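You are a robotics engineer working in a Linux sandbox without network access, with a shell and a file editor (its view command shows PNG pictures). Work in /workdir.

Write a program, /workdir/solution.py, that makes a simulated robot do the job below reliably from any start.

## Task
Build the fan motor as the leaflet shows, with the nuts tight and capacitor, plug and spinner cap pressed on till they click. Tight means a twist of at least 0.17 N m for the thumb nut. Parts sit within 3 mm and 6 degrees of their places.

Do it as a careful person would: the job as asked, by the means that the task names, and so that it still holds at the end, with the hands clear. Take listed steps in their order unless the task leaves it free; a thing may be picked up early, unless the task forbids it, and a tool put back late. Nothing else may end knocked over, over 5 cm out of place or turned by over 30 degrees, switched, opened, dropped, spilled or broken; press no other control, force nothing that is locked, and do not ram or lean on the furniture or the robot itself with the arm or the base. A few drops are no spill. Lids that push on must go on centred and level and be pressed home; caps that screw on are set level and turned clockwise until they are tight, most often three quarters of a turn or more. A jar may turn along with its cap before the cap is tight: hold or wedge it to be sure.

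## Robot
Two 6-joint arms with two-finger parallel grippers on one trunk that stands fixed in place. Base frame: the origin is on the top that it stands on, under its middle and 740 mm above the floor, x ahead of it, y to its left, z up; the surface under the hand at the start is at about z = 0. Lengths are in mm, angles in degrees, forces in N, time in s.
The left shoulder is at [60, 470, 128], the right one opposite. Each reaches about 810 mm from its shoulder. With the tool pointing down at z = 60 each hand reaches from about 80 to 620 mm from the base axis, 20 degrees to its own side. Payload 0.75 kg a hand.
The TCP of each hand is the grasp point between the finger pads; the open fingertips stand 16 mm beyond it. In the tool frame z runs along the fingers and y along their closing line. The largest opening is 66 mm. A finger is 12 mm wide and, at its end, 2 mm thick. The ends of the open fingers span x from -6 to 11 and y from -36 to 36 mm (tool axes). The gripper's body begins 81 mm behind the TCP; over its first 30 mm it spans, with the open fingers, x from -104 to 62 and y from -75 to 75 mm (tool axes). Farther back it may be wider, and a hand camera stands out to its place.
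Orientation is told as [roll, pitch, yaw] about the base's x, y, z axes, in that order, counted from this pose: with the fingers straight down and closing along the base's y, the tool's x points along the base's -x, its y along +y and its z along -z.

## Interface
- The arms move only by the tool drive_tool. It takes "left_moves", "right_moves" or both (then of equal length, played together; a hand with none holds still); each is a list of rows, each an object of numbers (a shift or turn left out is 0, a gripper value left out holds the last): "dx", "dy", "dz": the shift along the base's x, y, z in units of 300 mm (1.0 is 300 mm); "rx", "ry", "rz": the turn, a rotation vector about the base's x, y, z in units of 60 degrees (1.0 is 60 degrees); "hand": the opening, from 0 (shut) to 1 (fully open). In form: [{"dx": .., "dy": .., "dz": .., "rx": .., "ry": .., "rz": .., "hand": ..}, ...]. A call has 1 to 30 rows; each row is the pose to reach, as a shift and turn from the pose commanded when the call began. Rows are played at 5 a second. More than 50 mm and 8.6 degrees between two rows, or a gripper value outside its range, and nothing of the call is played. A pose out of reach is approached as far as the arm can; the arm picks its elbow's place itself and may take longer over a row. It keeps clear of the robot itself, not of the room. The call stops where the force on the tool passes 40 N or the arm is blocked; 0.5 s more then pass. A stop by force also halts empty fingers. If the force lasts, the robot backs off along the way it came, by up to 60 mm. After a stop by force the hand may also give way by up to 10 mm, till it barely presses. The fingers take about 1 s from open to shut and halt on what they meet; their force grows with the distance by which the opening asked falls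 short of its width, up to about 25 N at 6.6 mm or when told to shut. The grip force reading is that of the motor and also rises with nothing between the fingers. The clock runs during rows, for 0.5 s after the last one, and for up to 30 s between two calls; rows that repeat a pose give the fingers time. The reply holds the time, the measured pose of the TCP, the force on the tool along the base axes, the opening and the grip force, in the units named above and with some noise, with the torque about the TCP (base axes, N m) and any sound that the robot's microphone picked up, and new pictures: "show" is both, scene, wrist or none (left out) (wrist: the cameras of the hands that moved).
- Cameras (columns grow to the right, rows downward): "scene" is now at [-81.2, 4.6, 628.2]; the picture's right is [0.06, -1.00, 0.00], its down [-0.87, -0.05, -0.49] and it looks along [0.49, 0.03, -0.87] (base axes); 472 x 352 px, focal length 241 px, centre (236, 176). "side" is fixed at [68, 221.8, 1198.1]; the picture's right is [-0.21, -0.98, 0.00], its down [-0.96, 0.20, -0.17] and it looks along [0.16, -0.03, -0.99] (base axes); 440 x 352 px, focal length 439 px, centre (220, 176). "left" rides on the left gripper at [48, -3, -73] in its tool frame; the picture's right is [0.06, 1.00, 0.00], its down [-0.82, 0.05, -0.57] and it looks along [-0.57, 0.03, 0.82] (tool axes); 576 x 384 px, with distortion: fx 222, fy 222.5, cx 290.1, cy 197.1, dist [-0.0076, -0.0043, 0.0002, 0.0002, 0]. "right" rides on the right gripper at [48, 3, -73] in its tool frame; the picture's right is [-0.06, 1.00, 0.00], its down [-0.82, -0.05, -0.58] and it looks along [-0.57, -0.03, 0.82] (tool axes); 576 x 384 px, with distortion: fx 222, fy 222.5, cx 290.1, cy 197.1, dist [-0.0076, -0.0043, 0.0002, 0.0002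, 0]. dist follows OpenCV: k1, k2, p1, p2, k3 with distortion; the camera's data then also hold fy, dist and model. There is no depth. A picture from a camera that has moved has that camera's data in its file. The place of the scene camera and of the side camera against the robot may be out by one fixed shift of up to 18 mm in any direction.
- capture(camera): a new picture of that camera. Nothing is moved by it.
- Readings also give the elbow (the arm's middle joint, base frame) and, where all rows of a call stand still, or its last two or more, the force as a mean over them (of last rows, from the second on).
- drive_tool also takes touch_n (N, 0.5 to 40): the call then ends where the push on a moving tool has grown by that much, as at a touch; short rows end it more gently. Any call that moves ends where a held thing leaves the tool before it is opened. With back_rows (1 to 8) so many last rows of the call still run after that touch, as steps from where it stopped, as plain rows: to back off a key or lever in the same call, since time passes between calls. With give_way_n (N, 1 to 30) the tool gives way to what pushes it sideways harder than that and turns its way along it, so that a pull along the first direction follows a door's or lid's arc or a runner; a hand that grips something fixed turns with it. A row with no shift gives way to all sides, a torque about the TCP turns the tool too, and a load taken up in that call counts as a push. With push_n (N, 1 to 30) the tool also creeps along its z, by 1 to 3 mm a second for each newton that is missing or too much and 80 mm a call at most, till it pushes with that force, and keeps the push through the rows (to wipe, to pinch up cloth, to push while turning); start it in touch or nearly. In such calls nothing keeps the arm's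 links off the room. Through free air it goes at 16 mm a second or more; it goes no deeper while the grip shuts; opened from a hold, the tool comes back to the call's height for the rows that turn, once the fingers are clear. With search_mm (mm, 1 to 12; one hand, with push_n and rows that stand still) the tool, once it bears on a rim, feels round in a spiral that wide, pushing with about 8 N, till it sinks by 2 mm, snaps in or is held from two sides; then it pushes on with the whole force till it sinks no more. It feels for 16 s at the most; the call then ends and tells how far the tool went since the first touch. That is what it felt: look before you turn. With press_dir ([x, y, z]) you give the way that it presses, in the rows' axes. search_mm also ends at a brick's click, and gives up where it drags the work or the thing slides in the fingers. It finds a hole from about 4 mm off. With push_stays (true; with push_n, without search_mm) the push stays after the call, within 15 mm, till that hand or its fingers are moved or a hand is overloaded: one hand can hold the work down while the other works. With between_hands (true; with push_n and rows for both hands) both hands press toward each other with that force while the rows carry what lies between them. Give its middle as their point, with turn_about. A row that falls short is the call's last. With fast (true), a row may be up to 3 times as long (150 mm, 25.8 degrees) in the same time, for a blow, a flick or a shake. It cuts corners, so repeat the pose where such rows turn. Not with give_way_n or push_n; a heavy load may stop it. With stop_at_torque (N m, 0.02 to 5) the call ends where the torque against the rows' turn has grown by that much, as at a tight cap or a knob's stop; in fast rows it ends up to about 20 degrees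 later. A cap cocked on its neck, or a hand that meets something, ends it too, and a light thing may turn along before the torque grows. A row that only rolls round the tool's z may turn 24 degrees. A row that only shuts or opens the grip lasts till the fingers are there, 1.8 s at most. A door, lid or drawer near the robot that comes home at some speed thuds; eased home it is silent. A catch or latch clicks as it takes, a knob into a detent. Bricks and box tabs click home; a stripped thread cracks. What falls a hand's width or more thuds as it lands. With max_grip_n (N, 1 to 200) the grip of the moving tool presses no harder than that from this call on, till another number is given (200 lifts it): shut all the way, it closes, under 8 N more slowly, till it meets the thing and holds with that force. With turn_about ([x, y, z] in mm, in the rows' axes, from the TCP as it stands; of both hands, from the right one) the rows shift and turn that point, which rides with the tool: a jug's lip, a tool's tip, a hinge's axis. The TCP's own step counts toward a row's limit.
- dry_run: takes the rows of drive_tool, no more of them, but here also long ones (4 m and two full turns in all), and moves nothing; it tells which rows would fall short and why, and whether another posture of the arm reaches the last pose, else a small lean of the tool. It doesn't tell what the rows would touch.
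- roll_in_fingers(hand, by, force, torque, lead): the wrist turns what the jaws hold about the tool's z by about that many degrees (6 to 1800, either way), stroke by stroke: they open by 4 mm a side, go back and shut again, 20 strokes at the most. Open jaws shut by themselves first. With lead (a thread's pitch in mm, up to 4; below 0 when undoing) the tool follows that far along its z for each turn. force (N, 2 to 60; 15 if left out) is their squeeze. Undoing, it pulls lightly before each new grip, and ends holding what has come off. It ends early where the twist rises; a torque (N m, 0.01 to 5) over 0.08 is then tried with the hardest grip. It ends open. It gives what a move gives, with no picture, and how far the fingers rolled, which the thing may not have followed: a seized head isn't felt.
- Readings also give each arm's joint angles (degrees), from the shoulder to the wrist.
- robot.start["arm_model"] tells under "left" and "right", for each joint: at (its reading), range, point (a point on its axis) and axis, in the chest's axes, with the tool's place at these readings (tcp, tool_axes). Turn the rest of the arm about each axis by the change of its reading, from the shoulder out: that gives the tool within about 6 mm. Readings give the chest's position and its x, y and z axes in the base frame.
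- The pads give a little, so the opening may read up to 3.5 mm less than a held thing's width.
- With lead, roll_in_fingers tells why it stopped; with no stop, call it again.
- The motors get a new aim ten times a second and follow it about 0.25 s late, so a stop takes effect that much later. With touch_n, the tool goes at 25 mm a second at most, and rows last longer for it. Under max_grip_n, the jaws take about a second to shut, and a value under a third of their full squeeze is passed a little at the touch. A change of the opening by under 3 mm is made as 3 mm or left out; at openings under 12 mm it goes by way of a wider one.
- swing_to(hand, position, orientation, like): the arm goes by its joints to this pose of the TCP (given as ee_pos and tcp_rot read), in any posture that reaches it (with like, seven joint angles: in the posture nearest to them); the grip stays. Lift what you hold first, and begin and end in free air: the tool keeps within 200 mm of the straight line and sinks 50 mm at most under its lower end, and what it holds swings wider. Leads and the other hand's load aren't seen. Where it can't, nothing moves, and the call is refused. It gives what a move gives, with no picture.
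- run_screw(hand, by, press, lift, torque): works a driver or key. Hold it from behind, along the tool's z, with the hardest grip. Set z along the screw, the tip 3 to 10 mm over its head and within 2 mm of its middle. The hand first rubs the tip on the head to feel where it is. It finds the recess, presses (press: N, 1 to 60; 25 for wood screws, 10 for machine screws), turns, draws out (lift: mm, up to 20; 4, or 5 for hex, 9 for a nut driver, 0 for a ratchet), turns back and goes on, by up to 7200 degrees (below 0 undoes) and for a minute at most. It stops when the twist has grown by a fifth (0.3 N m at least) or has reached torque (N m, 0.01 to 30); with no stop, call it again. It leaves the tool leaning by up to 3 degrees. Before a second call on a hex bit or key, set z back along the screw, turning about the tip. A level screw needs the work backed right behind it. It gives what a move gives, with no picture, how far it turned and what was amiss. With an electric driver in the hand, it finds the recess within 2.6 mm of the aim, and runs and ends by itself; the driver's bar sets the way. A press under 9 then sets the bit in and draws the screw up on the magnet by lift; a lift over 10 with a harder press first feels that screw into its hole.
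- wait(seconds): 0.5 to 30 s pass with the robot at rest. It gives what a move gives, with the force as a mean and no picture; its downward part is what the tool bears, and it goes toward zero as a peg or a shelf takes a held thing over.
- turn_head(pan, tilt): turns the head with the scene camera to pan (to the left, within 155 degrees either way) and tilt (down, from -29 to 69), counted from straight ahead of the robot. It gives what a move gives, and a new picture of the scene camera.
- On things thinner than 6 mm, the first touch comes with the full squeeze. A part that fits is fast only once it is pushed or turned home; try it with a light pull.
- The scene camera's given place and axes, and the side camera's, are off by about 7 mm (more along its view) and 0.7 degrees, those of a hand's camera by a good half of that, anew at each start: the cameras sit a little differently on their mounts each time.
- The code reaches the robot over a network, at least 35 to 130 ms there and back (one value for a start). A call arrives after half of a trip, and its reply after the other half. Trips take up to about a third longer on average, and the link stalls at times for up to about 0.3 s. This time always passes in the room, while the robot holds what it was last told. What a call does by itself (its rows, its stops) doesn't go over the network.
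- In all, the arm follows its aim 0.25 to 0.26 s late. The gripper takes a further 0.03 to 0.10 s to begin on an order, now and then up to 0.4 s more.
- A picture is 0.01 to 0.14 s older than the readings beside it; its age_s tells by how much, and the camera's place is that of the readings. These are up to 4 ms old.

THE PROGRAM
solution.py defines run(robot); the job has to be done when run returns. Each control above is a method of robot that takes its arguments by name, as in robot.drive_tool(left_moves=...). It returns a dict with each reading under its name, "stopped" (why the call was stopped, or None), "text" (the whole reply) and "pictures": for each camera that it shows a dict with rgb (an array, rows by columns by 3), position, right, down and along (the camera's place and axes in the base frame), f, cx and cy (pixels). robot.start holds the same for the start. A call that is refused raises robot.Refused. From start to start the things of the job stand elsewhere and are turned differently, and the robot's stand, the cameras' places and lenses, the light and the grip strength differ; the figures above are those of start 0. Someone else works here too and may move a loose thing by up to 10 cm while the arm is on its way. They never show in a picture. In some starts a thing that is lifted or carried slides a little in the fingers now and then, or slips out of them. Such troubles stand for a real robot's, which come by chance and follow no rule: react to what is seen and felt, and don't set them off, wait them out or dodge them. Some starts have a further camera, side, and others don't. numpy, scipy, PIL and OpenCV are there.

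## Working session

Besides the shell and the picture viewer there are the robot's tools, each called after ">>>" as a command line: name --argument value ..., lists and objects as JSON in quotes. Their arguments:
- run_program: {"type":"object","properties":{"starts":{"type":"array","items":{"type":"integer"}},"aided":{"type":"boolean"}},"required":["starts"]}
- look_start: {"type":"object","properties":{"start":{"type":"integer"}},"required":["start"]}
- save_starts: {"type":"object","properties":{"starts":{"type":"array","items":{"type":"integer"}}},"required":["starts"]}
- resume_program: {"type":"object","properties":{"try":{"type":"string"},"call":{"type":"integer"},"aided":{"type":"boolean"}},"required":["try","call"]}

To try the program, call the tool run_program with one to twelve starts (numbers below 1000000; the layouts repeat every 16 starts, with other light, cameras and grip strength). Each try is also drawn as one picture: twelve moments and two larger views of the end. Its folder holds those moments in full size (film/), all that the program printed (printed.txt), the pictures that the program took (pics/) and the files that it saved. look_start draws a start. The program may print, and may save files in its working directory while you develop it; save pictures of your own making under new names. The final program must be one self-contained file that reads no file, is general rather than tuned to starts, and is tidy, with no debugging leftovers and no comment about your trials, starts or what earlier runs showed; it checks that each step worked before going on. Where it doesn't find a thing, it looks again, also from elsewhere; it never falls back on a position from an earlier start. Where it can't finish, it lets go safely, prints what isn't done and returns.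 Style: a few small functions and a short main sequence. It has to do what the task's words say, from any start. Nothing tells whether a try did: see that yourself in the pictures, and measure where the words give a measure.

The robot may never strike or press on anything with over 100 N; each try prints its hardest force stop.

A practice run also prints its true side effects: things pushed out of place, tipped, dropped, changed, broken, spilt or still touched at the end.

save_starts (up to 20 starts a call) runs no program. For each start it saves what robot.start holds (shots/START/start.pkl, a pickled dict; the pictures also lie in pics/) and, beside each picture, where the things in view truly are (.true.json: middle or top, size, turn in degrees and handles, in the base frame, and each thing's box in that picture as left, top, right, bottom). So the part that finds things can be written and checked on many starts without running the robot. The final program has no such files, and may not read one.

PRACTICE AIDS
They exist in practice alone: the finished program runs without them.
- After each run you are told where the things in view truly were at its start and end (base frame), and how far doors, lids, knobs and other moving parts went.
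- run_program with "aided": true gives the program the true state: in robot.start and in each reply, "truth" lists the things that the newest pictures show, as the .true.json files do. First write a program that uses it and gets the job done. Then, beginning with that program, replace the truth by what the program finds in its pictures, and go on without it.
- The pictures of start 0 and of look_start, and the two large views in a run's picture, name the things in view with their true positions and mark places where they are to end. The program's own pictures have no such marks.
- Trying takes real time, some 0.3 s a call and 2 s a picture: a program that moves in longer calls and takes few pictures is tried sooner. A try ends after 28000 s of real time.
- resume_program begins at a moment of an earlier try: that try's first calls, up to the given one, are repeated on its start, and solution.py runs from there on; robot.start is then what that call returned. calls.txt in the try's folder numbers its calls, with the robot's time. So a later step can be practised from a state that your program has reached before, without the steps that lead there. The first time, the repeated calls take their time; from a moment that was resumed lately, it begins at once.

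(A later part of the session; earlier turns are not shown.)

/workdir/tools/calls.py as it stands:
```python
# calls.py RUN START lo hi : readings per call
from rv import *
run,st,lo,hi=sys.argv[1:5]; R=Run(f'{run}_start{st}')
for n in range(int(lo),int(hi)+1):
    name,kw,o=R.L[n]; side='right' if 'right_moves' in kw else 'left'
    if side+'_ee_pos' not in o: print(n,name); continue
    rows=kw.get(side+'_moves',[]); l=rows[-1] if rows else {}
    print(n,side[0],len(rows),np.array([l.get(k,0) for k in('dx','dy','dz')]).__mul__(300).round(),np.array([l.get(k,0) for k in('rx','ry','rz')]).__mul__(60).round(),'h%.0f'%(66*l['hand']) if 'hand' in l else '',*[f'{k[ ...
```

```bash
cd /workdir; cat src/e_view.py src/f_find.py
```

```text
# ---------------------------------------------------------------- pictures

PAINT_MEANS, PAINT_SPREADS = np.split(np.array(list(COLOURS.values()), np.float32), 2, axis=1)
TO_COLOUR = np.array([[1 / 3, -0.56, 0.83], [1 / 3, -0.27, -1.39], [1 / 3, 0.83, 0.56]], np.float32)


def likeness(colours, paints):
    """From 0 to 1, how well colours agree with paints."""
    off = (colours - PAINT_MEANS[paints]) / PAINT_SPREADS[paints]
    return (1 + np.einsum('...i,...i', off, off) / 9) ** -4


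def paint_density(colours):
    """How likely each paint is to show these colours, with the paints along the first axis."""
    paints = np.arange(len(PAINT)).reshape((-1,) + (1,) * (colours.ndim - 1))
    return likeness(colours, paints) / PAINT_SPREADS.prod(axis=1)[paints]


def lens(focal, x, y, fy=None):
    return np.array([(focal, 0, x), (0, fy or focal, y), (0, 0, 1.0)])


class View:
    """A hand camera's picture, with the camera's pose and the part of the picture that the hand leaves free."""

    def __init__(self, arm, picture):
        self.arm, self.read, self.gap = arm, arm.joints - arm.offsets, arm.gap
        self.lens = lens(picture['f'], picture['cx'], picture['cy'], picture.get('fy'))
        rgb = np.ascontiguousarray(picture['rgb'])
        self.image = cv2.GaussianBlur(cv2.undistort(rgb, self.lens, np.float64(picture.get('dist', [0] * 5))), (0, 0), 0.5)
        self.place()
        self.table = self.table_colour(arm.white)

    def place(self):
        self.tool = self.arm.chain(self.read + self.arm.offsets)[0]
        self.at = self.tool @ self.arm.mount
        self.free = np.ones(self.image.shape[:2], np.uint8)
        for finger in finger_corners(self.gap):
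            pixels = np.rint(self.project(apply(self.tool, finger))).astype(np.int32)
            cv2.fillConvexPoly(self.free, cv2.convexHull(pixels), 0)
        self.free = cv2.erode(self.free, np.ones((7, 7), np.uint8), borderValue=0)

    @property
    def hand(self):
        """The fingers and what they hold, as pairs of solid and pose."""
        fingers = [(FINGER, self.tool @ np.diag([1, side, 1, 1]) @ shift(y=self.gap / 2)) for side in (1, -1)]
        return fingers + [(self.arm.load.kind, self.tool @ self.arm.load.at)] if self.arm.load else fingers

    def without(self, things):
        """The free part of the picture, less what shows things higher than the board."""
        mask = self.free.copy()
        for solid, at in things:
            triangles = solid.facing(at, self.at[:3, 3])
            triangles = triangles[(triangles[..., 2].max(axis=1) > 12.5) | (solid not in (BASE, BOARD))]
            for corners in np.rint(self.project(triangles).clip(-3000, 3000)).astype(np.int32):
                cv2.fillConvexPoly(mask, corners, 0)
        return cv2.erode(mask, None)

    def table_colour(self, white):
        """The commonest colour at the table's level is the table's; a hue known before narrows the choice."""
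        below = self.at[:3, 3] * [1, 1, 0] + np.mgrid[-200:200:5, -200:200:5, :1].reshape(3, -1).T
        below = below[self.shows(below) & (below[:, 0] > 50) & (below[:, 0] < 500)]
        colours = np.log(self.sample(self.project(np.r_[below, [self.at[:3, 3]]])[None])[0] + np.float32(10)) @ TO_COLOUR
        near = np.abs(colours[:, 1] + 0.375) < 0.275 if white is None else np.linalg.norm(colours[:, 1:] - white[1:], axis=1) < 0.08
        return np.float32(np.median(colours[near] if near.sum() > 50 else colours if white is None else [white], axis=0))

    def colours(self, rgb):
        return np.log(rgb + np.float32(10)) @ TO_COLOUR - self.table

    def mean_colour(self, points):
        return self.colours(self.sample(self.project(points)[None])[0]).mean(axis=0)

    def project(self, points):
        pixels = apply(inverse(self.at), points) @ self.lens.T
        return pixels[..., :2] / np.maximum(pixels[..., 2:], 1e-3)

    def sample(self, pixels, image=None):
        """The picture, or a map of the same size, at pixels given as rows by columns by 2."""
        pixels = pixels.clip(-9, 9999).astype(np.float32)
        return cv2.remap(self.image if image is None else image, pixels, None, cv2.INTER_LINEAR)

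    def shows(self, points):
        return self.sample(self.project(points)[None], self.free)[0] > 0 if len(points) else np.zeros(0, bool)

    def outline(self, solid, at, others=(), masked=True):
        index, paints = solid.outline(at, self.at, others)
        points = apply(at, solid.points[index])
        seen = self.shows(points) if masked else np.all(np.abs(self.project(points) / self.lens[:2, 2] - 1) < 0.93, axis=1)
        return index[seen], paints[seen]

    def contrast(self, solid, at):
        """Above 0 where the picture is lighter at a solid's light paints than at its dark ones."""
        eye = self.at[:3, 3]
        areas = np.sum(solid.areas * unit(apply(inverse(at), eye) - solid.triangles[:, 0]), axis=1).clip(0)
        points, which = solid.scatter(areas / (np.bincount(solid.paints, areas)[solid.paints] + 20), 400)
        points = apply(at, points)
        seen = self.shows(points) & ~hidden(points, solid.facing(at, eye), self.at)
        expected = PAINT_MEANS[solid.paints[which], 0]
        lightness = self.colours(self.sample(self.project(points)[None])[0])[:, 0]
        return np.sum((expected - np.sum(expected * seen) / max(seen.sum(), 1)) * lightness * seen) / (seen.sum() + 3)

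    def lines(self, points, tangents):
        """Where pieces of edge lie in the picture, the direction to their left, and their length."""
        pixels = self.project(points)
        along = self.project(points + tangents) - pixels
        return pixels, unit(along)[:, ::-1] * [1, -1], np.linalg.norm(along, axis=1)

    def match(self, pixels, normals, paints, spread):
        """How far to its left each piece of edge is found in the picture, and from 0 to 1 how surely."""
        taps = np.arange(-np.ceil(2.5 * spread) - 2, np.ceil(2.5 * spread) + 2.1, 0.5, dtype=np.float32)
        across = pixels[:, None] + taps[:, None] * normals[:, None]
        beside = 0.8 * normals[:, None, ::-1] * [1, -1]
        profile = (self.sample(across + beside).astype(np.float32) + self.sample(across - beside)) / 2
        slope = profile[:, 5:-1] - profile[:, 1:-5]
        slope = np.sqrt(np.einsum('...i,...i', slope, slope) / 12)
        before, here, after = slope[:, :-2], slope[:, 1:-1], slope[:, 2:]
        row, tap = np.nonzero((here > before) & (here >= after))
        before, here, after = before[row, tap], here[row, tap], after[row, tap]
        offset = taps[tap + 4] + 0.25 * (before - after) / (before - 2 * here + after)
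        weight = here ** 2 / (here ** 2 + 16) * np.exp(-0.5 * (offset / spread) ** 2)
        for paint, side in ((paints[row, 0], tap + 7), (paints[row, 1], tap + 1)):
            weight *= np.where(paint < 0, 1, 0.4 + 0.6 * np.sqrt(likeness(self.colours(profile[row, side]), paint)))
        best, order = np.zeros((2, len(pixels))), weight.argsort()
        best[:, row[order]] = offset[order], weight[order]
        return best

    def equations(self, solid, at, outline, spread):
        """The normal equations for the step that nudges a solid onto its edges, and the length of edge that was
        found and that was sought."""
        index, paints = outline
        if not len(index):
            return np.zeros((6, 6)), np.zeros(6), np.zeros(2)
        points = apply(at, solid.points[index])
        pixels, normals, length = self.lines(points, solid.tangents[index] @ at[:3, :3].T)
        offset, weight = self.match(pixels, normals, paints, spread)
        local = apply(inverse(self.at), points)
        pull = normals * self.lens[0, 0] / local[:, 2:]
        pull = np.c_[pull, -np.sum(pull * local[:, :2], axis=1) / local[:, 2]] @ self.at[:3, :3].T
        slopes = np.c_[pull, np.cross(points - at[:3, 3], pull)]
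        weighted = slopes.T * weight * length.clip(0, 3) / (3 * spread ** 2)
        return weighted @ slopes, weighted @ offset, np.array([weight @ length, length.sum()])


Fit = collections.namedtuple('Fit', 'at information share length')


def fit(solid, views, expected, prior, others=(), spreads=(2.5, 2, 1.5, 1.2, 1, 0.8, 0.8), start=None, masked=True):
    """Fits a solid to its edges. Gives its pose as the last view has it (the views' places disagree a little),
    what the pictures tell of that, the share of its edges that was found, and their length in pixels."""
    spring = stiffness(0.8, 0.3) * (1 if len(views) > 1 else 1e6)
    at = expected if start is None else start
    own = [at] * len(views)
    for number, spread in enumerate(spreads):
        if number % 4 == 0:
            outlines = [view.outline(solid, place, others, masked) for view, place in zip(views, own)]
        terms = [view.equations(solid, place, outline, spread) for view, place, outline in zip(views, own, outlines)]
        gives = [np.linalg.inv(matrix + spring) for matrix, _, _ in terms]
        pulls = [vector + matrix @ difference(place, at) for (matrix, vector, _), place in zip(terms, own)]
        information = sum(spring @ give @ matrix for give, (matrix, _, _) in zip(gives, terms))
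        pull = sum(spring @ give @ pull for give, pull in zip(gives, pulls)) + prior @ difference(expected, at)
        step = np.linalg.solve(information + prior, pull)
        own = [nudged(at, give @ (pull + spring @ step)) for give, pull in zip(gives, pulls)]
        at = nudged(at, step)
    found, sought = sum(lengths for _, _, lengths in terms)
    return Fit(own[-1], information, found / (sought + 1e-9), sought)


class Patch:
    """A view turned toward a spot and scaled to a thing's radius, as maps of how much each pixel speaks for an edge
    in each of 8 directions and for each paint. Known things in front of the spot leave it blank."""
    SIZE = 100

    def __init__(self, view, spot, radius, known=()):
        camera, size = aimed(view.at[:3, 3], spot), self.SIZE
        distance = np.linalg.norm(spot - camera[:3, 3])
        self.pixel = (radius + 5) / 34
        own = lens(distance / self.pixel, size / 2 - 0.5, size / 2 - 0.5)
        self.view, self.eye, self.projection = view, camera[:3, 3], own @ inverse(camera)[:3]
        warp = own @ camera[:3, :3].T @ view.at[:3, :3] @ np.linalg.inv(view.lens)
        rgb = cv2.warpPerspective(view.image, lens(2, 0.5, 0.5) @ warp, (2 * size, 2 * size))
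        rgb = cv2.resize(np.float32(rgb), (size, size), interpolation=cv2.INTER_AREA)
        behind, covered = self.scenery(camera, own, distance, radius, known)
        self.free = cv2.erode(cv2.warpPerspective(view.free, warp, (size, size)) * ~covered, None, borderValue=0)
        density = paint_density(view.colours(rgb))
        expected = np.take_along_axis(density, behind[None], 0)[0] + 0.15 * density[:2].sum(0) + 0.1 * density.mean(0)
        paints = np.log((density + 2) / (expected + 2)).clip(-2, 2) / 2
        self.maps = np.float32(np.r_[self.edges(rgb, distance / view.lens[0, 0]), paints] * self.free).ravel()

    def scenery(self, camera, own, distance, radius, known):
        """The paint that known things show at each pixel, and where they stand in front of the spot."""
        grid = np.stack([*np.mgrid[0.5:self.SIZE:2, 0.5:self.SIZE:2][::-1], np.ones((self.SIZE // 2,) * 2)], -1)
        points = apply(camera, grid.reshape(-1, 3) @ np.linalg.inv(own).T * distance)
        fronts = [solid.front(at, self.eye) for solid, at in known]
        triangles = [apply(at, solid.triangles[front]) for (solid, at), front in zip(known, fronts)]
        paints = np.concatenate([solid.paints[front] for (solid, _), front in zip(known, fronts)] + [[0]])
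        ratio, which = cast(points, np.concatenate(triangles + [np.zeros((0, 3, 3))]), camera)
        maps = np.where(ratio > 0, paints[which], 0), ratio > distance / (distance - radius)
        return [m.reshape(grid.shape[:2]).repeat(2, 0).repeat(2, 1) for m in maps]

    def edges(self, rgb, source_pixel):
        gx, gy = (cv2.Sobel(rgb, -1, dx, 1 - dx) * max(source_pixel / self.pixel, 1) / 8 for dx in (1, 0))
        xx, xy, yy = (np.einsum('ijk,ijk->ij', a, b) / 3 for a, b in ((gx, gx), (gx, gy), (gy, gy)))
        maps = []
        for angle in np.arange(8) * np.pi / 8:
            c, s = np.float32([np.cos(angle), np.sin(angle)])
            across = (xx * s * s - 2 * xy * c * s + yy * c * c) / (xx + yy + 1e-3)
            maps.append(cv2.GaussianBlur(cv2.dilate(across ** 4 * (xx + yy) / (xx + yy + 30), None), (0, 0), 1) - 0.45)
        return maps

    def score(self, solid, poses):
        """How much speaks for a solid at each of a stack of poses: by its edges, by its paints; and how much might."""
        toward = np.einsum('nij,ni->nj', poses[:, :3, :3], self.eye - apply(poses, solid.middle))
        directions, which = np.unique((toward @ DIRECTIONS.T).argmax(axis=1), return_inverse=True)
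        points, paints, sizes = (np.array(column)[which] for column in zip(*map(solid.sketch, directions)))
        projection = np.float32(self.projection @ poses)
        local = projection[:, None, :, :3] @ np.swapaxes(points, 2, 3)
        spots = local[:, ::2] + projection[:, None, :, 3:]
        spots = spots[:, :, :2] / spots[:, :, 2:]
        along = local[:, 1, :2] - spots[:, 0] * local[:, 1, 2:]
        bins = np.rint(np.arctan2(along[:, 1], along[:, 0]) * (8 / np.pi)).astype(np.int32) % 8
        spots = (spots + 0.5).clip(0, self.SIZE - 1).astype(np.int32)
        cells = spots[:, :, 1] * self.SIZE + spots[:, :, 0]
        sizes = sizes / [self.pixel, 8 * self.pixel ** 2]
        found = self.maps[np.stack([bins, 8 + paints], axis=1) * self.SIZE ** 2 + cells].mean(axis=2) * sizes
        return np.c_[found, np.sum(self.free.ravel()[cells].mean(axis=2) * sizes, axis=1)]


def climb(solid, patches, poses, rounds, settle=lambda tried: tried):
    """Random search from a stack of poses. Each round keeps so many, tries so many shaken copies of each, and
    shakes by so many mm and degrees. Gives the poses that are left, the best first."""
    def rate(poses):
        return sum(patch.score(solid, poses)[:, :2].sum(axis=1) for patch in patches)
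    scores = rate(poses)
    for keep, copies, mm, degrees in rounds:
        kept = poses[np.argsort(-scores)[:keep]]
        steps = RANDOM.normal(size=(len(kept), copies, 6)) * np.r_[np.ones(3) * mm, np.radians(np.ones(3) * degrees)]
        steps[:, 0] = 0
        steps, parents = steps.reshape(-1, 6), kept.repeat(copies, axis=0)
        rotations = Rotation.from_rotvec(steps[:, 3:]).as_matrix() @ parents[:, :3, :3]
        tried = settle(pose(rotations, apply(parents, solid.middle) + steps[:, :3] - rotations @ solid.middle))
        scores = rate(tried).reshape(len(kept), copies)
        poses, scores = tried[np.arange(len(kept)) * copies + scores.argmax(axis=1)], scores.max(axis=1)
    return poses[np.argsort(-scores)]


# ---------------------------------------------------------------- finding things

class Relief:
    """How high things stand over each spot of the table."""
    CELL, CORNER, SHAPE = 1.5, np.array([-150, -630]), np.array([600, 980])

    def __init__(self, things, heights=0):
        self.heights = np.zeros(self.SHAPE, np.float32)
        triangles = [solid.facing(at, at[:3, 3] + 1e6 * Z) for solid, at in things]
        triangles = np.concatenate(triangles + [np.zeros((0, 3, 3))])
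        corners = np.int32(((triangles[..., :2] - self.CORNER) / self.CELL - 0.5)[..., ::-1] * 16)
        tops = triangles[..., 2].max(axis=1)
        for index in tops.argsort():
            cv2.fillConvexPoly(self.heights, corners[index], tops[index], shift=4)
        self.heights, self.maps = np.maximum(self.heights, heights), {}

    def grown(self, margin):
        """The greatest height within a margin of each cell; the least one, for a margin below 0."""
        if margin not in self.maps:
            self.maps[margin] = (cv2.dilate if margin > 0 else cv2.erode)(self.heights, disc(abs(margin) / self.CELL))
        return self.maps[margin]

    def under(self, points, margin=0):
        return self.grown(margin)[self.cells(points)]

    def cells(self, points):
        return tuple(((points[..., n] - self.CORNER[n]) / self.CELL).astype(np.int32).clip(0, self.SHAPE[n] - 1) for n in (0, 1))

    def settle(self, kind, poses, free=0.0):
        """The poses, each raised or lowered till it lies within so many mm of resting."""
        points = apply(poses, kind.hull)
        low, high = (np.max(self.under(points, margin) - points[..., 2], axis=-1) for margin in (-3, 3 if free else -3))
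        return pose(poses[..., :3, :3], poses[..., :3, 3] + np.clip(0, low - free, high + free)[..., None] * Z)


def disc(radius):
    return cv2.getStructuringElement(cv2.MORPH_ELLIPSE, (2 * int(round(radius)) + 1,) * 2)


class Hints:
    """What the views agree on about a rectangle of the table, apart from the known things: where each paint is,
    and where anything at all stands."""
    LEVELS = (2, 12, 34)

    def __init__(self, views, known, low, high, step=3):
        self.step = step
        self.grid = np.stack(np.meshgrid(*map(np.arange, low, high, [step] * 2), 0, indexing='ij'), -1)[:, :, 0] * 1.0
        ground = Relief(known)
        floor = self.grid + ground.under(self.grid)[..., None].clip(0, 12) * Z
        usual = np.ones((len(PAINT),) + floor.shape[:2], np.float32)
        usual[:2], usual[PAINT['plate']] = 4, np.where(ground.under(self.grid, 3) == 10, 8, 0.3 if known else 4)
        masks = [view.without(known) for view in views]
        self.maps = np.array([self.agreement(views, masks, floor + level * Z, usual) for level in self.LEVELS])
        self.occupied = np.uint8(np.sum(self.maps[0] * (usual <= 1), axis=0) > 0.3)
        self.clear(np.linalg.norm(self.grid, axis=2) < 68)

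    def agreement(self, views, masks, points, usual):
        total, weights = np.zeros_like(usual), np.zeros_like(usual[0])
        for view, mask in zip(views, masks):
            pixels, rays = view.project(points), view.at[:3, 3] - points
            weight = view.sample(pixels, mask) * np.float32(rays[..., 2] * 250 / np.einsum('...i,...i', rays, rays)) ** 2
            seen = weight > 0.05
            density = paint_density(view.colours(view.sample(pixels)[seen])) * usual[:, seen]
            total[:, seen] += weight[seen] * np.sqrt(density / (density.sum(axis=0) + 2))
            weights[seen] += weight[seen]
        return (total / (weights + 0.05)) ** 2

    def clear(self, mask):
        self.maps[:, :, mask > 0], self.occupied[mask > 0] = 0, 0

    def forget(self, kind, at):
        self.clear(Relief([(kind, at)]).under(self.grid, 4.5))

    def blobs(self):
        """Where something stands that is more than a speck, where it is large, and the bulk of what is large."""
        some = cv2.morphologyEx(cv2.morphologyEx(self.occupied, cv2.MORPH_OPEN, disc(1)), cv2.MORPH_CLOSE, disc(2))
        _, labels, stats, _ = cv2.connectedComponentsWithStats(some)
        some, large = (some * (stats[labels, cv2.CC_STAT_AREA] * self.step ** 2 > area) for area in (450, 4000))
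        closed = cv2.morphologyEx(large, cv2.MORPH_CLOSE, disc(9 / self.step))
        return some, large, cv2.morphologyEx(closed, cv2.MORPH_OPEN, np.ones((60 // self.step | 1,) * 2))

    def leaflets(self):
        """The poses of the two leaflets, whose pale sheets hide the far side of the table."""
        pale = np.tensordot([(name in ('white', 'grey', 'steel')) - (name in ('table', 'wood')) for name in PAINT], self.maps[0], 1)
        grid, yaws, heat = np.mgrid[-80:81:self.step, -260:261:self.step, :1].T[0].swapaxes(0, 1), range(-6, 7, 2), []
        for yaw in yaws:
            behind, aside, _ = np.moveaxis(apply(turn(Z, -yaw), grid), -1, 0)
            kernel = np.where((behind > 0) & (np.abs(aside) < 212), 1.0 * (behind < 72), -0.5 * (np.abs(behind) < 32))
            heat.append(cv2.filter2D(pale, -1, kernel * self.step ** 2, borderType=cv2.BORDER_CONSTANT))
        heat = np.array(heat) * (np.abs(self.grid[..., 0] - 510) < 90)
        for _ in range(2):
            yaw, *cell = np.unravel_index(heat.argmax(), heat.shape)
            DBG.append(heat.max())
            if heat.max() > 1500:
                yield shift(*self.grid[tuple(cell)] - 4 * X) @ turn(Z, yaws[yaw])
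            heat *= np.abs(self.grid[..., 1] - self.grid[tuple(cell)][1]) > 420

    def heights(self):
        """A guess at the height of unknown things, as for a Relief. Beyond both sides anything may stand."""
        some, large, _ = self.blobs()
        inward = cv2.distanceTransform(cv2.morphologyEx(large, cv2.MORPH_CLOSE, disc(5)), cv2.DIST_L2, 3) * self.step
        beside_arm = np.hypot(self.grid[..., 0], np.abs(self.grid[..., 1]) - 470) < 240
        heights = np.maximum(some * 40.0, (inward > 0) * (60 + 3 * inward).clip(0, np.where(beside_arm, 130, 280)))
        heights[:, [0, -1]] = 180
        scale, corner = self.step / Relief.CELL, (self.grid[0, 0, :2] - Relief.CORNER) / Relief.CELL - 0.5
        return cv2.warpAffine(np.float32(heights), np.c_[scale * np.eye(2), corner[::-1]], tuple(Relief.SHAPE[::-1]),
                              flags=cv2.INTER_NEAREST, borderMode=cv2.BORDER_REPLICATE)

    def spots(self, paints, inner, outer):
        """Places with these paints in a ring around them and little beside it, the likeliest first."""
        rim = max(12, (outer - inner) // 3)
        radius = self.step * np.hypot(*np.indices(disc((outer + rim) / self.step).shape) - round((outer + rim) / self.step))
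        band, beside = (inner <= radius) & (radius <= outer), (inner - rim < radius) & (radius < outer + rim)
        kernel = band / band.sum() - 0.6 * (beside & ~band) / (beside & ~band).sum()
        _, large, bulk = self.blobs()
        allowed = (1 - 0.5 * large * (outer < 30)) * (1 - cv2.dilate(bulk, disc(4)) * (outer < 30))
        while True:
            heat = self.maps[:, [PAINT[name] for name in paints]].sum(axis=1).max(axis=0)
            heat = cv2.filter2D(heat, -1, kernel, borderType=cv2.BORDER_REPLICATE) * allowed
            if heat.max() < 0.03:
                return
            spot = self.grid[np.unravel_index(heat.argmax(), heat.shape)]
            allowed[np.linalg.norm(self.grid - spot, axis=2) < outer + 6] = 0
            yield spot


def best_views(views, spot, radius, count):
    """The views that show a spot largest and freest, from differing directions; the best comes last."""
    around = spot + radius * 0.7 * DIRECTIONS[::7]
    rays = np.array([view.at[:3, 3] - spot for view in views])
    merit = np.array([view.shows(around).mean() for view in views]) ** 2 / np.linalg.norm(rays, axis=1)
    chosen, least = [], max(merit.max() / 5, 1e-4)
    while len(chosen) < count and merit.max() > least:
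        chosen.append(merit.argmax())
        merit *= (np.linalg.norm(unit(rays) - unit(rays[chosen[-1]]), axis=1) / 0.4).clip(0, 1)
    return [views[index] for index in chosen[::-1]]


class Part:
    """A thing that was found: its kind, its pose, how well it fits the pictures, and how much of them it explains."""

    def __init__(self, kind, at, quality=0.0, evidence=0.0):
        self.kind, self.at, self.quality, self.evidence = kind, at, quality, evidence

    @property
    def middle(self):
        return apply(self.at, self.kind.middle)

    def overlaps(self, other):
        return np.linalg.norm((self.middle - other.middle)[:2]) < 16

    @property
    def leans(self):
        return np.min((self.at @ self.kind.alike)[:, 2, :3] @ self.kind.downs.T) > -np.cos(np.radians(3))


def marking(kind, at, view):
    """What a view adds to a pose by the mark that alone tells a part's ends apart: the plug's blue loop, or the
    lettering on the capacitor's upper half."""
    if kind is PLUG:
        return np.clip(view.mean_colour(apply(at, LOOP[1:-1, :3, 3])) @ [0, 1, -1] - 0.4, 0, 0.25)
    eye = apply(inverse(at), view.at[:3, 3]) - kind.middle
    line = np.mgrid[-14:15:2, :1, -2:3:2].reshape(3, -1).T + 7.8 * np.sign(eye) * Y
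    upper, lower = (apply(at, line + height * Z) for height in (23.5, 6.5))
    if kind is not CAPACITOR or abs(unit(eye)[1]) < 0.3 or not view.shows(np.r_[upper, lower]).all():
        return 0
    return np.clip((view.mean_colour(upper) - view.mean_colour(lower))[0] / 4, -0.15, 0.1)


def rated(kind, fitted, patches):
    """A fit as a part."""
    edges, paints, possible = sum(patch.score(kind, fitted.at[None])[0] for patch in patches)
    share = fitted.share + np.mean([marking(kind, fitted.at, patch.view) for patch in patches])
    return Part(kind, fitted.at, share + (edges + paints) / (possible + 100), (edges + paints) * share)


Guess = collections.namedtuple('Guess', 'score kind at leaning odds')


def guessed(kind, rest, patches, spot, ground):
    """The pose near a spot in which a kind of thing best explains some patches, on one of its rests or, if none is
    given, leaning. Things seldom lean or stand on their heads."""
    leaning, size = rest is None, kind.radius
    count = (4000 if leaning else 900) // min(len(kind.alike), 3)
    yaws = Rotation.from_rotvec(RANDOM.uniform(0, 2 * np.pi, (count, 1)) * Z).as_matrix()
    rotations = Rotation.random(count, RANDOM).as_matrix() if leaning else yaws @ rest[:3, :3]
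    middles = spot + RANDOM.normal(size=(count, 3)) * (size / 4 + 1) * [1, 1, 0]
    rounds = [(keep * (1 + 3 * leaning), copies, size * mm, degrees * np.array([leaning, leaning, 1])) for keep, copies, mm, degrees in
              ((12, 14, 0.1, 10), (5, 20, 0.06, 6), (2, 24, 0.035, 3.5), (1, 24, 0.02, 2))]
    at = climb(kind, patches, ground.settle(kind, pose(rotations, middles - rotations @ kind.middle)), rounds,
               lambda tried: ground.settle(kind, tried, 1.5))[0]
    odds = (0.9 if leaning else 1) * (0.8 if (at @ kind.alike)[:, 2, 2].max() < -0.5 else 1)
    return Guess(odds * sum(patch.score(kind, at[None])[0, :2].sum() for patch in patches), kind, at, leaning, odds)


def recognise(kinds, views, spot, ground, known):
    """What the thing near a spot may be, among these kinds; the likeliest first."""
    def fitted(guess):
        expected, prior = ((guess.at, stiffness((4, 4, 1), 8)) if guess.leaning else
                           (ground.settle(guess.kind, guess.at), stiffness((4, 4, 0.3), (0.5, 0.5, 8))))
        part = rated(guess.kind, fit(guess.kind, views, expected, prior, known, (2, 1.5, 1.2, 1), guess.at), patches)
        return Part(part.kind, part.at, part.quality - 0.4 * (1 - guess.odds), part.evidence * guess.odds)

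    radius = max(kind.radius for kind in kinds)
    centre = spot * [1, 1, 0] + (ground.under(spot, -3) + min(radius * 0.6, kinds[0].middle[2])) * Z
    views = best_views(views, centre, radius, 3)
    if not views:
        return []
    patches = [Patch(view, centre, radius + 4, known) for view in views]
    guesses = sorted((guessed(kind, rest, patches, spot, ground) for kind in kinds for rest in kind.rests), key=lambda guess: -guess.score)
    parts = [fitted(guess) for guess in guesses[:4] if guess.score > 0.6 * guesses[0].score]
    best = max(parts, key=lambda part: part.evidence, default=None)
    if radius < 40 and best and (0.2 < best.quality < 0.7 or ground.under(best.middle, 24) - ground.under(best.middle, -24) > 2):
        leaning = [guessed(kind, None, patches, best.middle, ground) for kind in list(dict.fromkeys(guess.kind for guess in guesses))[:3]]
        parts += [fitted(guess) for guess in leaning if guess.score > 0.7 * guesses[0].score]
    return sorted(parts, key=lambda part: -part.evidence)


def track(kind, view, expected, prior, known, mm=5, degrees=6):
    """A thing that is expected within so many mm and degrees of a pose, as a view shows it."""
    patch = Patch(view, apply(expected, kind.middle), kind.radius + mm, known)
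    rounds = [(1, 300, mm, degrees), (1, 160, mm / 2, degrees / 2), (1, 90, mm / 4, degrees / 4)]
    starts = expected, climb(kind, [patch], expected[None], rounds)[0]
    return max((rated(kind, fit(kind, [view], expected, prior, known, start=start), [patch]) for start in starts),
               key=lambda part: part.quality)


def find_in(view, kind, poses):
    """The fit of a large thing in a view whose own place is only roughly known, near one of these poses."""
    patch = Patch(view, apply(poses[len(poses) // 2], kind.middle), 1.1 * kind.radius)
    at = climb(kind, [patch], poses, [(20, 20, 5, (2.5, 2.5, 4)), (6, 40, 3, 2), (3, 50, 1.5, 1)])[0]
    return fit(kind, [view], at, stiffness(10, 4), spreads=WIDE)


def find_fixed(kind, views, guesses, mm, degrees):
    """The pose of the base or the board, which stand flat. Each guess is a set of poses at one spot."""
    grid = np.linspace(-mm, mm, 13)
    shaken = np.array([shift(x, y) @ turn(Z, yaw) for x in grid for y in grid for yaw in np.linspace(-degrees, degrees, 11)])
    for poses in guesses:
        near = best_views(views, poses[0][:3, 3], kind.radius, 3)
        fits = [[find_in(view, kind, at @ shaken) for view in near] for at in poses]
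        best = max(fits, key=lambda row: sum(f.share + view.contrast(kind, f.at) for f, view in zip(row, near)))
        DBG.append(np.round([np.mean([f.share + view.contrast(kind, f.at) for f, view in zip(row, near)]) for row in fits], 2))
        if near and np.mean([f.share for f in best]) > 0.27:
            at = np.median([f.at for f in best], axis=0)
            return shift(*at[:2, 3]) @ turn(Z, np.degrees(np.arctan2(at[1, 0], at[0, 0])))
    raise Unfinished(f'the {kind.name} was not found')


WIDE = (5, 4, 3, 2.5, 2, 1.5, 1.2, 1, 0.8, 0.8)
DBG = []
```

```bash
cd /workdir; cat src/a_geom.py; sed -n 95,186p src/b_solid.py; cat tools/ed.py; cat exp/e13.py
```

```text
"""Builds the fan motor of the leaflet.

Parts are found by fitting solid models to the pictures of the hand cameras. The motor's base, which is
fixed, is the reference that corrects what the arms read. Poses are 4 x 4 matrices, lengths in mm.
"""
import collections
import itertools

import cv2
import numpy as np
from scipy.spatial import ConvexHull
from scipy.spatial.transform import Rotation


class Unfinished(Exception):
    """The job can't go on; the message says why."""


class Mishap(Exception):
    """A step went wrong in a way that allows another try. If a part went missing, the spot is where it last was."""

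    def __init__(self, message, spot=None):
        super().__init__(message)
        self.spot = spot


# ---------------------------------------------------------------- poses

X, Y, Z = np.eye(3)


def turn(axis, degrees):
    """The pose that turns about an axis through the origin."""
    return pose(cv2.Rodrigues(np.radians(degrees) * np.asarray(axis, float))[0])


def shift(x=0.0, y=0.0, z=0.0):
    return pose(position=(x, y, z))


def pose(rotation=np.eye(3), position=(0, 0, 0)):
    """One pose, or a stack of them."""
    result = np.zeros(np.broadcast_shapes(np.shape(rotation)[:-2], np.shape(position)[:-1]) + (4, 4))
    result[..., :3, :3], result[..., :3, 3], result[..., 3, 3] = rotation, position, 1
    return result


def inverse(p):
    return pose(p[:3, :3].T, -p[:3, :3].T @ p[:3, 3])


def apply(p, points):
    """Points moved by a pose, or by each pose of a stack."""
    moved = np.asarray(points) @ np.swapaxes(p[..., :3, :3], -1, -2)
    return moved + (p[..., None, :3, 3] if moved.ndim == p.ndim > 2 else p[..., :3, 3])


def unit(v):
    return v / (np.linalg.norm(v, axis=-1, keepdims=True) + 1e-12)


def nudged(p, step):
    """The pose shifted by step[:3] and turned about its own origin by step[3:] (radians), in the outer axes."""
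    return pose(cv2.Rodrigues(np.array(step[3:], float))[0] @ p[:3, :3], p[:3, 3] + step[:3])


def difference(a, b):
    """The step that nudges pose b to pose a."""
    return np.r_[a[:3, 3] - b[:3, 3], Rotation.from_matrix(a[:3, :3] @ b[:3, :3].T).as_rotvec()]


def twist(points, axes, at):
    """How a pose at a place moves for a turn about each of these axes."""
    return np.r_[np.cross(axes, at - points).T, axes.T]


def angle_between(a, b):
    return np.degrees(np.arccos(np.clip(unit(a) @ unit(b), -1, 1)))


def stiffness(mm, degrees, axes=np.eye(4), lever=(0, 0, 0)):
    """The information matrix of a pose that is known to so many mm and degrees, along each of these axes or all.
    The lever leads from the pose's origin to the point that this is said of."""
    both = np.kron(np.eye(2), axes[:3, :3])
    both[3:, :3] = np.cross(lever, axes[:3, :3].T).T
    return both * np.r_[np.ones(3) * mm, np.radians(np.ones(3) * degrees)] ** -2.0 @ both.T


def aimed(eye, target):
    """A pose at the eye with its z toward the target."""
    along = unit(target - eye)
    right = unit(np.cross(along, np.eye(3)[np.abs(along).argmin()]))
    return pose(np.c_[right, np.cross(along, right), along], eye)


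def spread_directions(count):
    z = (np.arange(count) + 0.5) * 2 / count - 1
    angle = np.arange(count) * np.pi * (3 - np.sqrt(5))
    return np.c_[np.c_[np.cos(angle), np.sin(angle)] * np.sqrt(1 - z * z)[:, None], z]


def onto(a, b):
    """The shortest turn that brings one direction onto another."""
    axis = np.cross(a, b)
    return turn(unit(axis) if np.linalg.norm(axis) > 1e-6 else aimed(0 * a, a)[:3, 0], angle_between(a, b))


def hidden(points, triangles, camera):
    return (cast(points, triangles, camera)[0] - 1) * np.linalg.norm(points - camera[:3, 3], axis=1) > 0.6


class Solid:
    """The painted triangles of a thing, and points along its edges, about so many mm apart."""

    def __init__(self, skins, spacing=1.5):
        triangles, edges, paints = [], [], []
        for loops, names in skins:
            a, d = loops[:-1], loops[1:]
            b, c = np.roll(a, -1, axis=1), np.roll(d, -1, axis=1)
            paint = np.repeat([[PAINT[name]] for name in names], loops.shape[1], axis=1)
            triangles += [np.stack(t, axis=2).reshape(-1, 3, 3) for t in ((a, b, c), (a, c, d))]
            paints += [paint.ravel()] * 2
            face = np.dstack([unit(np.cross(c - a, d - b)), paint])
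            edges.append(np.dstack([d, a, face, np.roll(face, 1, axis=1)]).reshape(-1, 14))
            first = 0 if np.allclose(loops[0], loops[-1]) else 1
            edges.append(np.dstack([a, b, face, np.roll(face, 1, axis=0)])[first:].reshape(-1, 14))
        triangles = np.concatenate(triangles)
        areas = np.cross(triangles[:, 1] - triangles[:, 0], triangles[:, 2] - triangles[:, 0]) / 2
        real = np.linalg.norm(areas, axis=1) > 1e-3
        self.triangles, self.areas, self.paints = triangles[real], areas[real], np.concatenate(paints)[real]
        self.corners = np.unique(self.triangles.reshape(-1, 3).round(3), axis=0)
        self.middle = (self.corners.min(axis=0) + self.corners.max(axis=0)) / 2
        self.radius = np.linalg.norm(self.corners - self.middle, axis=1).max()
        self.sample_edges(np.concatenate(edges), spacing)
        self.sketches = {}

    def sample_edges(self, edges, spacing):
        """Each edge is given as its two ends, then the normal and paint of the face to its left and to its right."""
        length = np.linalg.norm(edges[:, 3:6] - edges[:, :3], axis=1)
        bend = np.sum(edges[:, 6:9] * edges[:, 10:13], axis=1)
        repainted = edges[:, 9] != edges[:, 13]
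        faced = np.minimum(np.abs(edges[:, 6:9]).sum(1), np.abs(edges[:, 10:13]).sum(1)) > 0.5
        counts = np.rint(length / spacing).clip(1).astype(int) * ((length > 0.2) & faced & ((bend < 0.9995) | repainted))
        which = np.repeat(np.arange(len(edges)), counts)
        along = np.concatenate([(np.arange(n) + 0.5) / n for n in counts if n])[:, None]
        edges = edges[which]
        self.points = edges[:, :3] * (1 - along) + edges[:, 3:6] * along
        self.tangents = (edges[:, 3:6] - edges[:, :3]) / counts[which, None]
        self.sides = np.stack([edges[:, 6:9], edges[:, 10:13]], axis=1)
        self.side_paints = edges[:, [9, 13]].astype(int)
        self.sharp = ((bend < 0.8) | repainted)[which]

    def front(self, at, eye):
        """Which triangles face the eye when the solid lies at this pose."""
        return np.sum(self.areas * (apply(inverse(at), eye) - self.triangles[:, 0]), axis=1) > 1e-3

    def facing(self, at, eye):
        return apply(at, self.triangles[self.front(at, eye)])

    def outline(self, at, camera, others=()):
        """The edge points that make lines in a camera's picture, and the paints to their left and right (-1 for
        whatever lies behind). Others are pairs of solid and pose that may hide it."""
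        eye = camera[:3, 3]
        front = np.einsum('nij,nj->ni', self.sides, apply(inverse(at), eye) - self.points) > 0
        index = np.flatnonzero((front[:, 0] != front[:, 1]) | (self.sharp & front[:, 0]))
        cover = np.concatenate([solid.facing(where, eye) for solid, where in [(self, at), *others]])
        index = index[~hidden(apply(at, self.points[index]), cover, camera)]
        return index, np.where(front, self.side_paints, -1)[index]

    def scatter(self, weights, count):
        """Points on the triangles, as many on each as its weight asks, and the triangle of each."""
        which = evenly(weights, count)
        return np.einsum('ni,nij->nj', RANDOM.dirichlet([1, 1, 1], count), self.triangles[which]), which

    def sketch(self, direction):
        """What shows from one of the DIRECTIONS: points on edges, their tangents, points on faces, the paints of
        these, then the length of the edges and the area of the faces."""
        if direction not in self.sketches:
            toward = DIRECTIONS[direction]
            camera = aimed(self.middle + toward * (150 + self.radius), self.middle)
            index, paints = self.outline(np.eye(4), camera)
            lengths = np.linalg.norm(np.cross(self.tangents[index], toward), axis=1)
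            lengths *= np.where(paints[:, 0] == paints[:, 1], 0.5, 1)
            index = index[evenly(lengths, SKETCH)]
            areas = (self.areas @ toward).clip(0)
            spots, which = self.scatter(areas, 3 * SKETCH)
            seen = ~hidden(spots, self.facing(np.eye(4), camera[:3, 3]), camera)
            kept = evenly(seen, SKETCH)
            self.sketches[direction] = (np.float32([self.points[index], self.tangents[index], spots[kept]]),
                                        self.paints[which[kept]], (lengths.sum(), areas.sum() * seen.mean()))
        return self.sketches[direction]


def evenly(weights, count):
    """So many indices, each about as often as its weight asks."""
    total = np.cumsum(weights)
    return np.searchsorted(total, (np.arange(count) + 0.5) / count * total[-1])
def sub(p,*pairs):
    p='/workdir/'+p; s=open(p).read()
    for a,b in pairs:
        assert s.count(a)==1,(p,a,s.count(a)); s=s.replace(a,b)
    open(p,'w').write(s)
def cut(p,a,b,new):
    p='/workdir/'+p; s=open(p).read(); assert s.count(a)==1,(p,a,s.count(a)); i=s.index(a); j=s.index(b,i+1) if b else len(s)
    open(p,'w').write(s[:i]+new+s[j:])

def run(robot):
    r = Logged(robot); bench, d = restored(r, [s.kind for s in STEPS], _glob.glob('/workdir/runs/015_start32/cp_*_s10.z')[0]); t = _time.process_time(); bad = []
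    for n, step in list(enumerate(STEPS))[10:12]:
        log('STEP', n, step.kind.name, 'cpu %.0f' % (_time.process_time() - t)); checkpoint(bench, f's{n}')
        try:
            persist(bench, build, step, tries=1)
        except Unfinished as e:
            log('UNFINISHED', e); bad.append(n)
    log('END', bad); checkpoint(bench, 'end'); print('step', n, 'bad', bad, 'cpu %.0f' % (_time.process_time() - t))
```

```bash
cd /workdir; grep -n -B3 -A3 "blocked" runs/018_start47/dev.txt | grep -v PECK | cut -c1-260 | head -70; for d in runs/01[5-8]_*; do echo $d $(grep -c "STOP.*blocked" $d/dev.txt); done | awk '$2>0'
```

```text
323-[338 988s]    gripped gap 7.3 (width 8.0) force 30.6
324-[339 990s]    hold rotor gap 7.3 len 631 [0.47] [ 1.33 -1.14 -0.71  0.99  0.63  0.15] TRUE [ 1.8 -3.9 -0.7] tilt 1
325-[339 990s]   put rotor cost 1.6099593418529665 at [332.  48.  12.] axis [ 0. -0.  1.]
326:[340 994s]    STOP stopped in row 8 (left hand): the arm was blocked; the commanded pose is now the measured one
327-[341 996s] MISHAP the hand met something on its way None
328-[341 996s]   put rotor cost 1.5834035326910805 at [332.  48.  12.] axis [ 0. -0.  1.]
329:[342 1000s]    STOP stopped in row 8 (left hand): the arm was blocked; the commanded pose is now the measured one
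330-[343 1001s] MISHAP the hand met something on its way None
331-[343 1001s]   put rotor cost 1.5712494748863548 at [332.  48.  12.] axis [ 0. -0.  1.]
332:[344 1004s]    STOP stopped in row 5 (left hand): the arm was blocked; the commanded pose is now the measured one
333-[345 1006s] MISHAP the hand met something on its way None
334-[345 1006s]   put rotor cost 1.5388231920660498 at [332.  48.  12.] axis [ 0. -0.  1.]
335:[347 1010s]    STOP stopped in row 4 (left hand): the arm was blocked; the commanded pose is now the measured one
336-[348 1012s] MISHAP the hand met something on its way None
337-[348 1012s]   put rotor cost 1.467673124812272 at [332.  48.  12.] axis [ 0. -0.  1.]
338-[350 1024s]    hold rotor gap 7.5 len 898 [0.27] [-21.55   0.64   9.85  -0.21 -10.09   0.13] TRUE [ 1.1 -0.9  7.4] tilt 11
runs/015_start36 2
runs/015_start41 1
runs/018_start46 1
runs/018_start47 4
runs/018_start49 1
runs/018_start50 1
runs/018_start52 3
runs/018_start57 1
```

```bash
cd /workdir; sed -n 312,323p runs/018_start47/dev.txt | cut -c1-220; python3 tools/calls.py 018 47 337 350 j | cut -c1-260; sed -n 338,352p runs/018_start47/dev.txt | cut -c1-220; grep -h -A1 "STOP.*blocked" runs/015_start36/dev.txt runs/015_start41/dev.txt runs/018_start{46,49,50,52,57}/dev.txt | cut -c1-170
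```

```text
[331 970s]    base share 0.36 len 1486 [ 0.39 -0.14  0.2  -0.06 -0.04  0.  ]
[331 970s]  SEEN yellow pole released at 0.2 [0.62] [ 0.53 -0.36 -0.12 -1.54 -1.71  0.83] sits TRUE [ 5.  -3.4 -0.1] tilt 1
[331 970s] STEP 6 rotor cpu 175
[331 970s]  fitting 0.023017973654625302 0.0 8.0 0.0
[331 970s]  plans [ inf 4.85 5.13]
[331 970s]  plan rotor [479.65 -35.96  70.25] move left cost 4.8 lean 30 width 8 tool tilt 30
[333 981s]    refit rotor q 0.59 [-0.07 -0.03] [-0.53  0.59  0.19  0.09  0.12 -2.69]
[335 984s]     trim off [-2.33  0.24 -0.78] tilt [ 0.21  0.19 -0.1 ] lead [-0.04  0.88  0.16  0.18 -0.32 -0.2 ] push 0.5
[336 985s]     trim off [ 1.3  -0.95 -0.35] tilt [-0.06 -0.7   0.25] lead [ 0.03  0.22 -0.26  0.11  0.19  0.32] push -1.9
[337 986s]     trim off [-0.14  0.89  0.67] tilt [ 0.36 -0.43  0.27] lead [ 0.02  1.12  0.08 -0.12 -0.23  0.09] push 1.4
[337 986s]    at grip [-0.36 -0.25  0.99  0.62 -0.06 -0.04] push 1.4
[338 988s]    gripped gap 7.3 (width 8.0) force 30.6
337 l 2 [  2.  -2. -12.] [ 0.  0. -0.]  -> [479.2, -42.8, 137.9] [ -1. -32. -57.] F [-1.  1.  1.] T -0.02 gap 28.6   [49.1, 47.0, 0.0, 39.4, 6.2, 62.7, -10.1]
338 l 2 [0 0 0] [0 0 0] h0 -> [480.2, -42.6, 138.0] [ -1. -32. -58.] F [ 0. -0.  3.] T -0.01 gap 7.3   [48.9, 47.0, 0.0, 39.4, 6.5, 62.5, -10.4]
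339 l 6 [ 0.  1. 43.] [-1. -0. -0.]  -> [479.9, -41.5, 171.2] [ -1. -31. -58.] F [-7.  8. -7.] T 0.01 gap 7.3   [48.9, 49.1, 0.0, 28.9, 5.9, 71.2, -9.3]
340 l 20 [-150.   83.    7.] [-2. -2. -3.]  -> [467.0, -38.4, 138.5] [ -1. -28. -58.] F [-5.  8. -6.] T 0.03 gap 7.3 the arm was blocked; the commanded pos  [49.8, 46.6, 0.0, 38.9, 5.4, 66.8, -9.0]
341 l 3 [ 1. -1. 47.] [-1. -1.  0.]  -> [469.6, -40.0, 182.7] [ -1. -30. -58.] F [-7.  6. -7.] T 0.0 gap 7.3   [49.7, 49.0, 0.0, 26.4, 5.1, 75.1, -8.2]
342 l 20 [-138.   80.    2.] [-4. -3. -3.]  -> [459.6, -42.4, 134.4] [ -2. -26. -58.] F [-1.  2.  0.] T -0.02 gap 7.4 the arm was blocked; the commanded pos  [50.7, 48.5, 0.0, 35.4, 4.8, 70.2, -7.8]
343 l 3 [ 1. -1. 47.] [-1. -1. -0.]  -> [460.7, -43.0, 169.4] [ -1. -27. -58.] F [-5.  6. -6.] T -0.02 gap 7.3   [50.7, 51.3, 0.0, 23.7, 4.4, 78.3, -7.3]
344 l 22 [-138.  123.  183.] [-4. -3. -2.]  -> [455.4, -34.7, 135.9] [ -2. -22. -57.] F [-5.  6. -5.] T 0.01 gap 7.3 the arm was blocked; the commanded pos  [50.6, 51.8, 0.0, 27.7, 4.3, 78.8, -7.0]
345 l 3 [-2.  2. 44.] [-1. -1. -0.]  -> [451.6, -31.3, 170.9] [ -2. -23. -57.] F [-3.  4. -4.] T -0.02 gap 7.3   [50.7, 53.6, 0.0, 17.5, 4.3, 86.7, -6.4]
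346 l 22 [-125.  110.  187.] [-6. -5. -2.]  -> [451.1, -32.1, 170.2] [ -2. -22. -58.] F [ 2. -2. -5.] T 0.02 gap 7.3   [50.7, 55.9, 0.0, 13.0, 4.4, 89.1, -6.6]
347 l 18 [   4.  -41. -193.] [-2. -1. -1.]  -> [441.5, -22.6, 130.0] [ -2. -20. -58.] F [-5.  6. -1.] T -0.01 gap 7.6 the arm was blocked; the commanded pos  [50.8, 45.6, 0.0, 40.3, 4.6, 74.2, -8.0]
348 l 3 [ 1. -1. 45.] [-1. -1. -0.]  -> [442.8, -23.1, 167.2] [ -2. -21. -58.] F [-6.  8. -7.] T -0.02 gap 7.5   [50.9, 47.1, 0.0, 30.4, 4.2, 81.7, -7.0]
349 l 22 [-93.  89. 199.] [-5. -4. -1.]  -> [357.9, 55.2, 360.0] [ -1. -26. -59.] F [ 6. -7.  3.] T 0.0 gap 7.5   [52.8, 22.0, 0.0, 36.7, 4.0, 95.6, -5.5]
350 l 22 [ -18.  -27. -203.] [-4. -3. -1.]  -> [333.0, 39.9, 171.2] [ -0. -32. -61.] F [-0.  2. -3.] T -0.04 gap 7.5   [56.5, 10.2, 0.0, 93.9, 4.0, 43.6, -6.6]
[350 1024s]    hold rotor gap 7.5 len 898 [0.27] [-21.55   0.64   9.85  -0.21 -10.09   0.13] TRUE [ 1.1 -0.9  7.4] tilt 11
[353 1029s]    down [ 3.37 -5.95 10.14 -1.31 -0.69  0.1 ] push 2.4
[355 1033s]    refit rotor q 0.01 [0.1  0.11] [-2.9  20.28 -0.03  0.38 -0.03 -1.12]
[355 1033s] MISHAP the rotor is no longer where it was [334.52  43.67  83.  ]
[358 1048s]   spot [343.52 -34.33] rotor q 0.52 ev 30 [349. -70.  34.] t89;
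[358 1048s]   spot [352.52 -64.33] rotor q 0.69 ev 40 [350. -73.  33.] t90;
[358 1048s]   spot [322.52  64.67] red pole q 0.82 ev 184 [332.  68.  26.] t90; red pole q 0.73 ev 143 [331.  68.  27.] t90;
[358 1048s]  fitting 0.08076961076203677 0.0 8.0 0.0
[358 1048s]  plans [  inf 14.26  7.02]
[358 1048s]  plan rotor [349.65 -72.66  33.06] move right cost 7.0 lean 45 width 42 tool tilt 45
[363 1074s]    refit rotor q 0.28 [0.09 0.12] [ 4.46  0.37 -0.2  -0.17  0.01 -0.53]
[363 1074s] MISHAP the rotor is no longer where it was [349.65 -72.66  33.06]
[363 1074s] UNFINISHED the rotor is no longer where it was
[366 1088s] END [3, 6]
[390 1049s]    STOP the arm was blocked (hand on something outside); the commanded pose is now the measured one
[390 1049s]   ROLLED [ 8.08 -8.5   3.87] roll 15 gap 53.0 the arm was blocked (hand on something outside); the commanded pose is now the measured one None 280.0 TRUE [ 5.
--
[496 1666s]    STOP the arm was blocked (hand on something outside); the commanded pose is now the measured one
[496 1666s]   ROLLED [ 7.92 -7.6   5.88] roll -149 gap 53.0 the arm was blocked (hand on something outside); the commanded pose is now the measured one None 100.0 TRUE [ 
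--
[752 2262s]    STOP the arm was blocked (hand on something outside); the commanded pose is now the measured one
[752 2262s]   ROLLED [11.77 -6.06  0.63] roll -151 gap 52.8 the arm was blocked (hand on something outside); the commanded pose is now the measured one None 120.0 TRUE [-
--
[458 1285s]    STOP stopped in row 15 (left hand): the arm was blocked (hand on something outside); the commanded pose is now the measured one
[459 1286s] MISHAP the hand met something on its way None
--
[637 1632s]    STOP stopped in row 7 (left hand): the arm was blocked (hand on something outside); the commanded pose is now the measured one
[637 1632s]     trim off [ -9.01 -17.98  -2.1 ] tilt [-7.65  1.   -0.01] lead [-0.    1.21  0.4   0.03 -0.05 -0.  ] push 0.9
--
[577 1366s]    STOP stopped in row 4 (left hand): the arm was blocked (hand on something outside); the commanded pose is now the measured one
[578 1367s]    gripped [-16.33  -8.56   3.84] gap 0.0 force 22.8 [0.03, 0.02, 0.04] [0.6, -0.5, -0.6]
--
[684 1620s]    STOP stopped in row 7 (left hand): the arm was blocked (hand on something outside); the commanded pose is now the measured one
[684 1620s]     trim off [-3.75 -5.66 -2.14] tilt [-2.25  1.26 -0.  ] lead [-0.    1.06  0.4   0.02 -0.01 -0.  ] push -0.6
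--
[746 1727s]    STOP stopped in row 8 (left hand): the arm was blocked (hand on something outside); the commanded pose is now the measured one
[746 1727s]     trim off [-12.61 -18.87  -1.96] tilt [-7.17 -0.63 -0.01] lead [-0.    1.08  0.4   0.02 -0.05 -0.  ] push 9.0
--
[789 1801s]    STOP stopped in row 8 (left hand): the arm was blocked (hand on something outside); the commanded pose is now the measured one
[789 1801s]     trim off [-11.46 -18.6   -2.07] tilt [-5.45  2.5  -0.01] lead [-0.    1.05  0.4   0.04 -0.02 -0.  ] push 6.2
--
[1276 2673s]    STOP stopped in row 22 (left hand): the arm was blocked (hand on something outside); the commanded pose is now the measured one
[1277 2675s] MISHAP the hand met something on its way None
```

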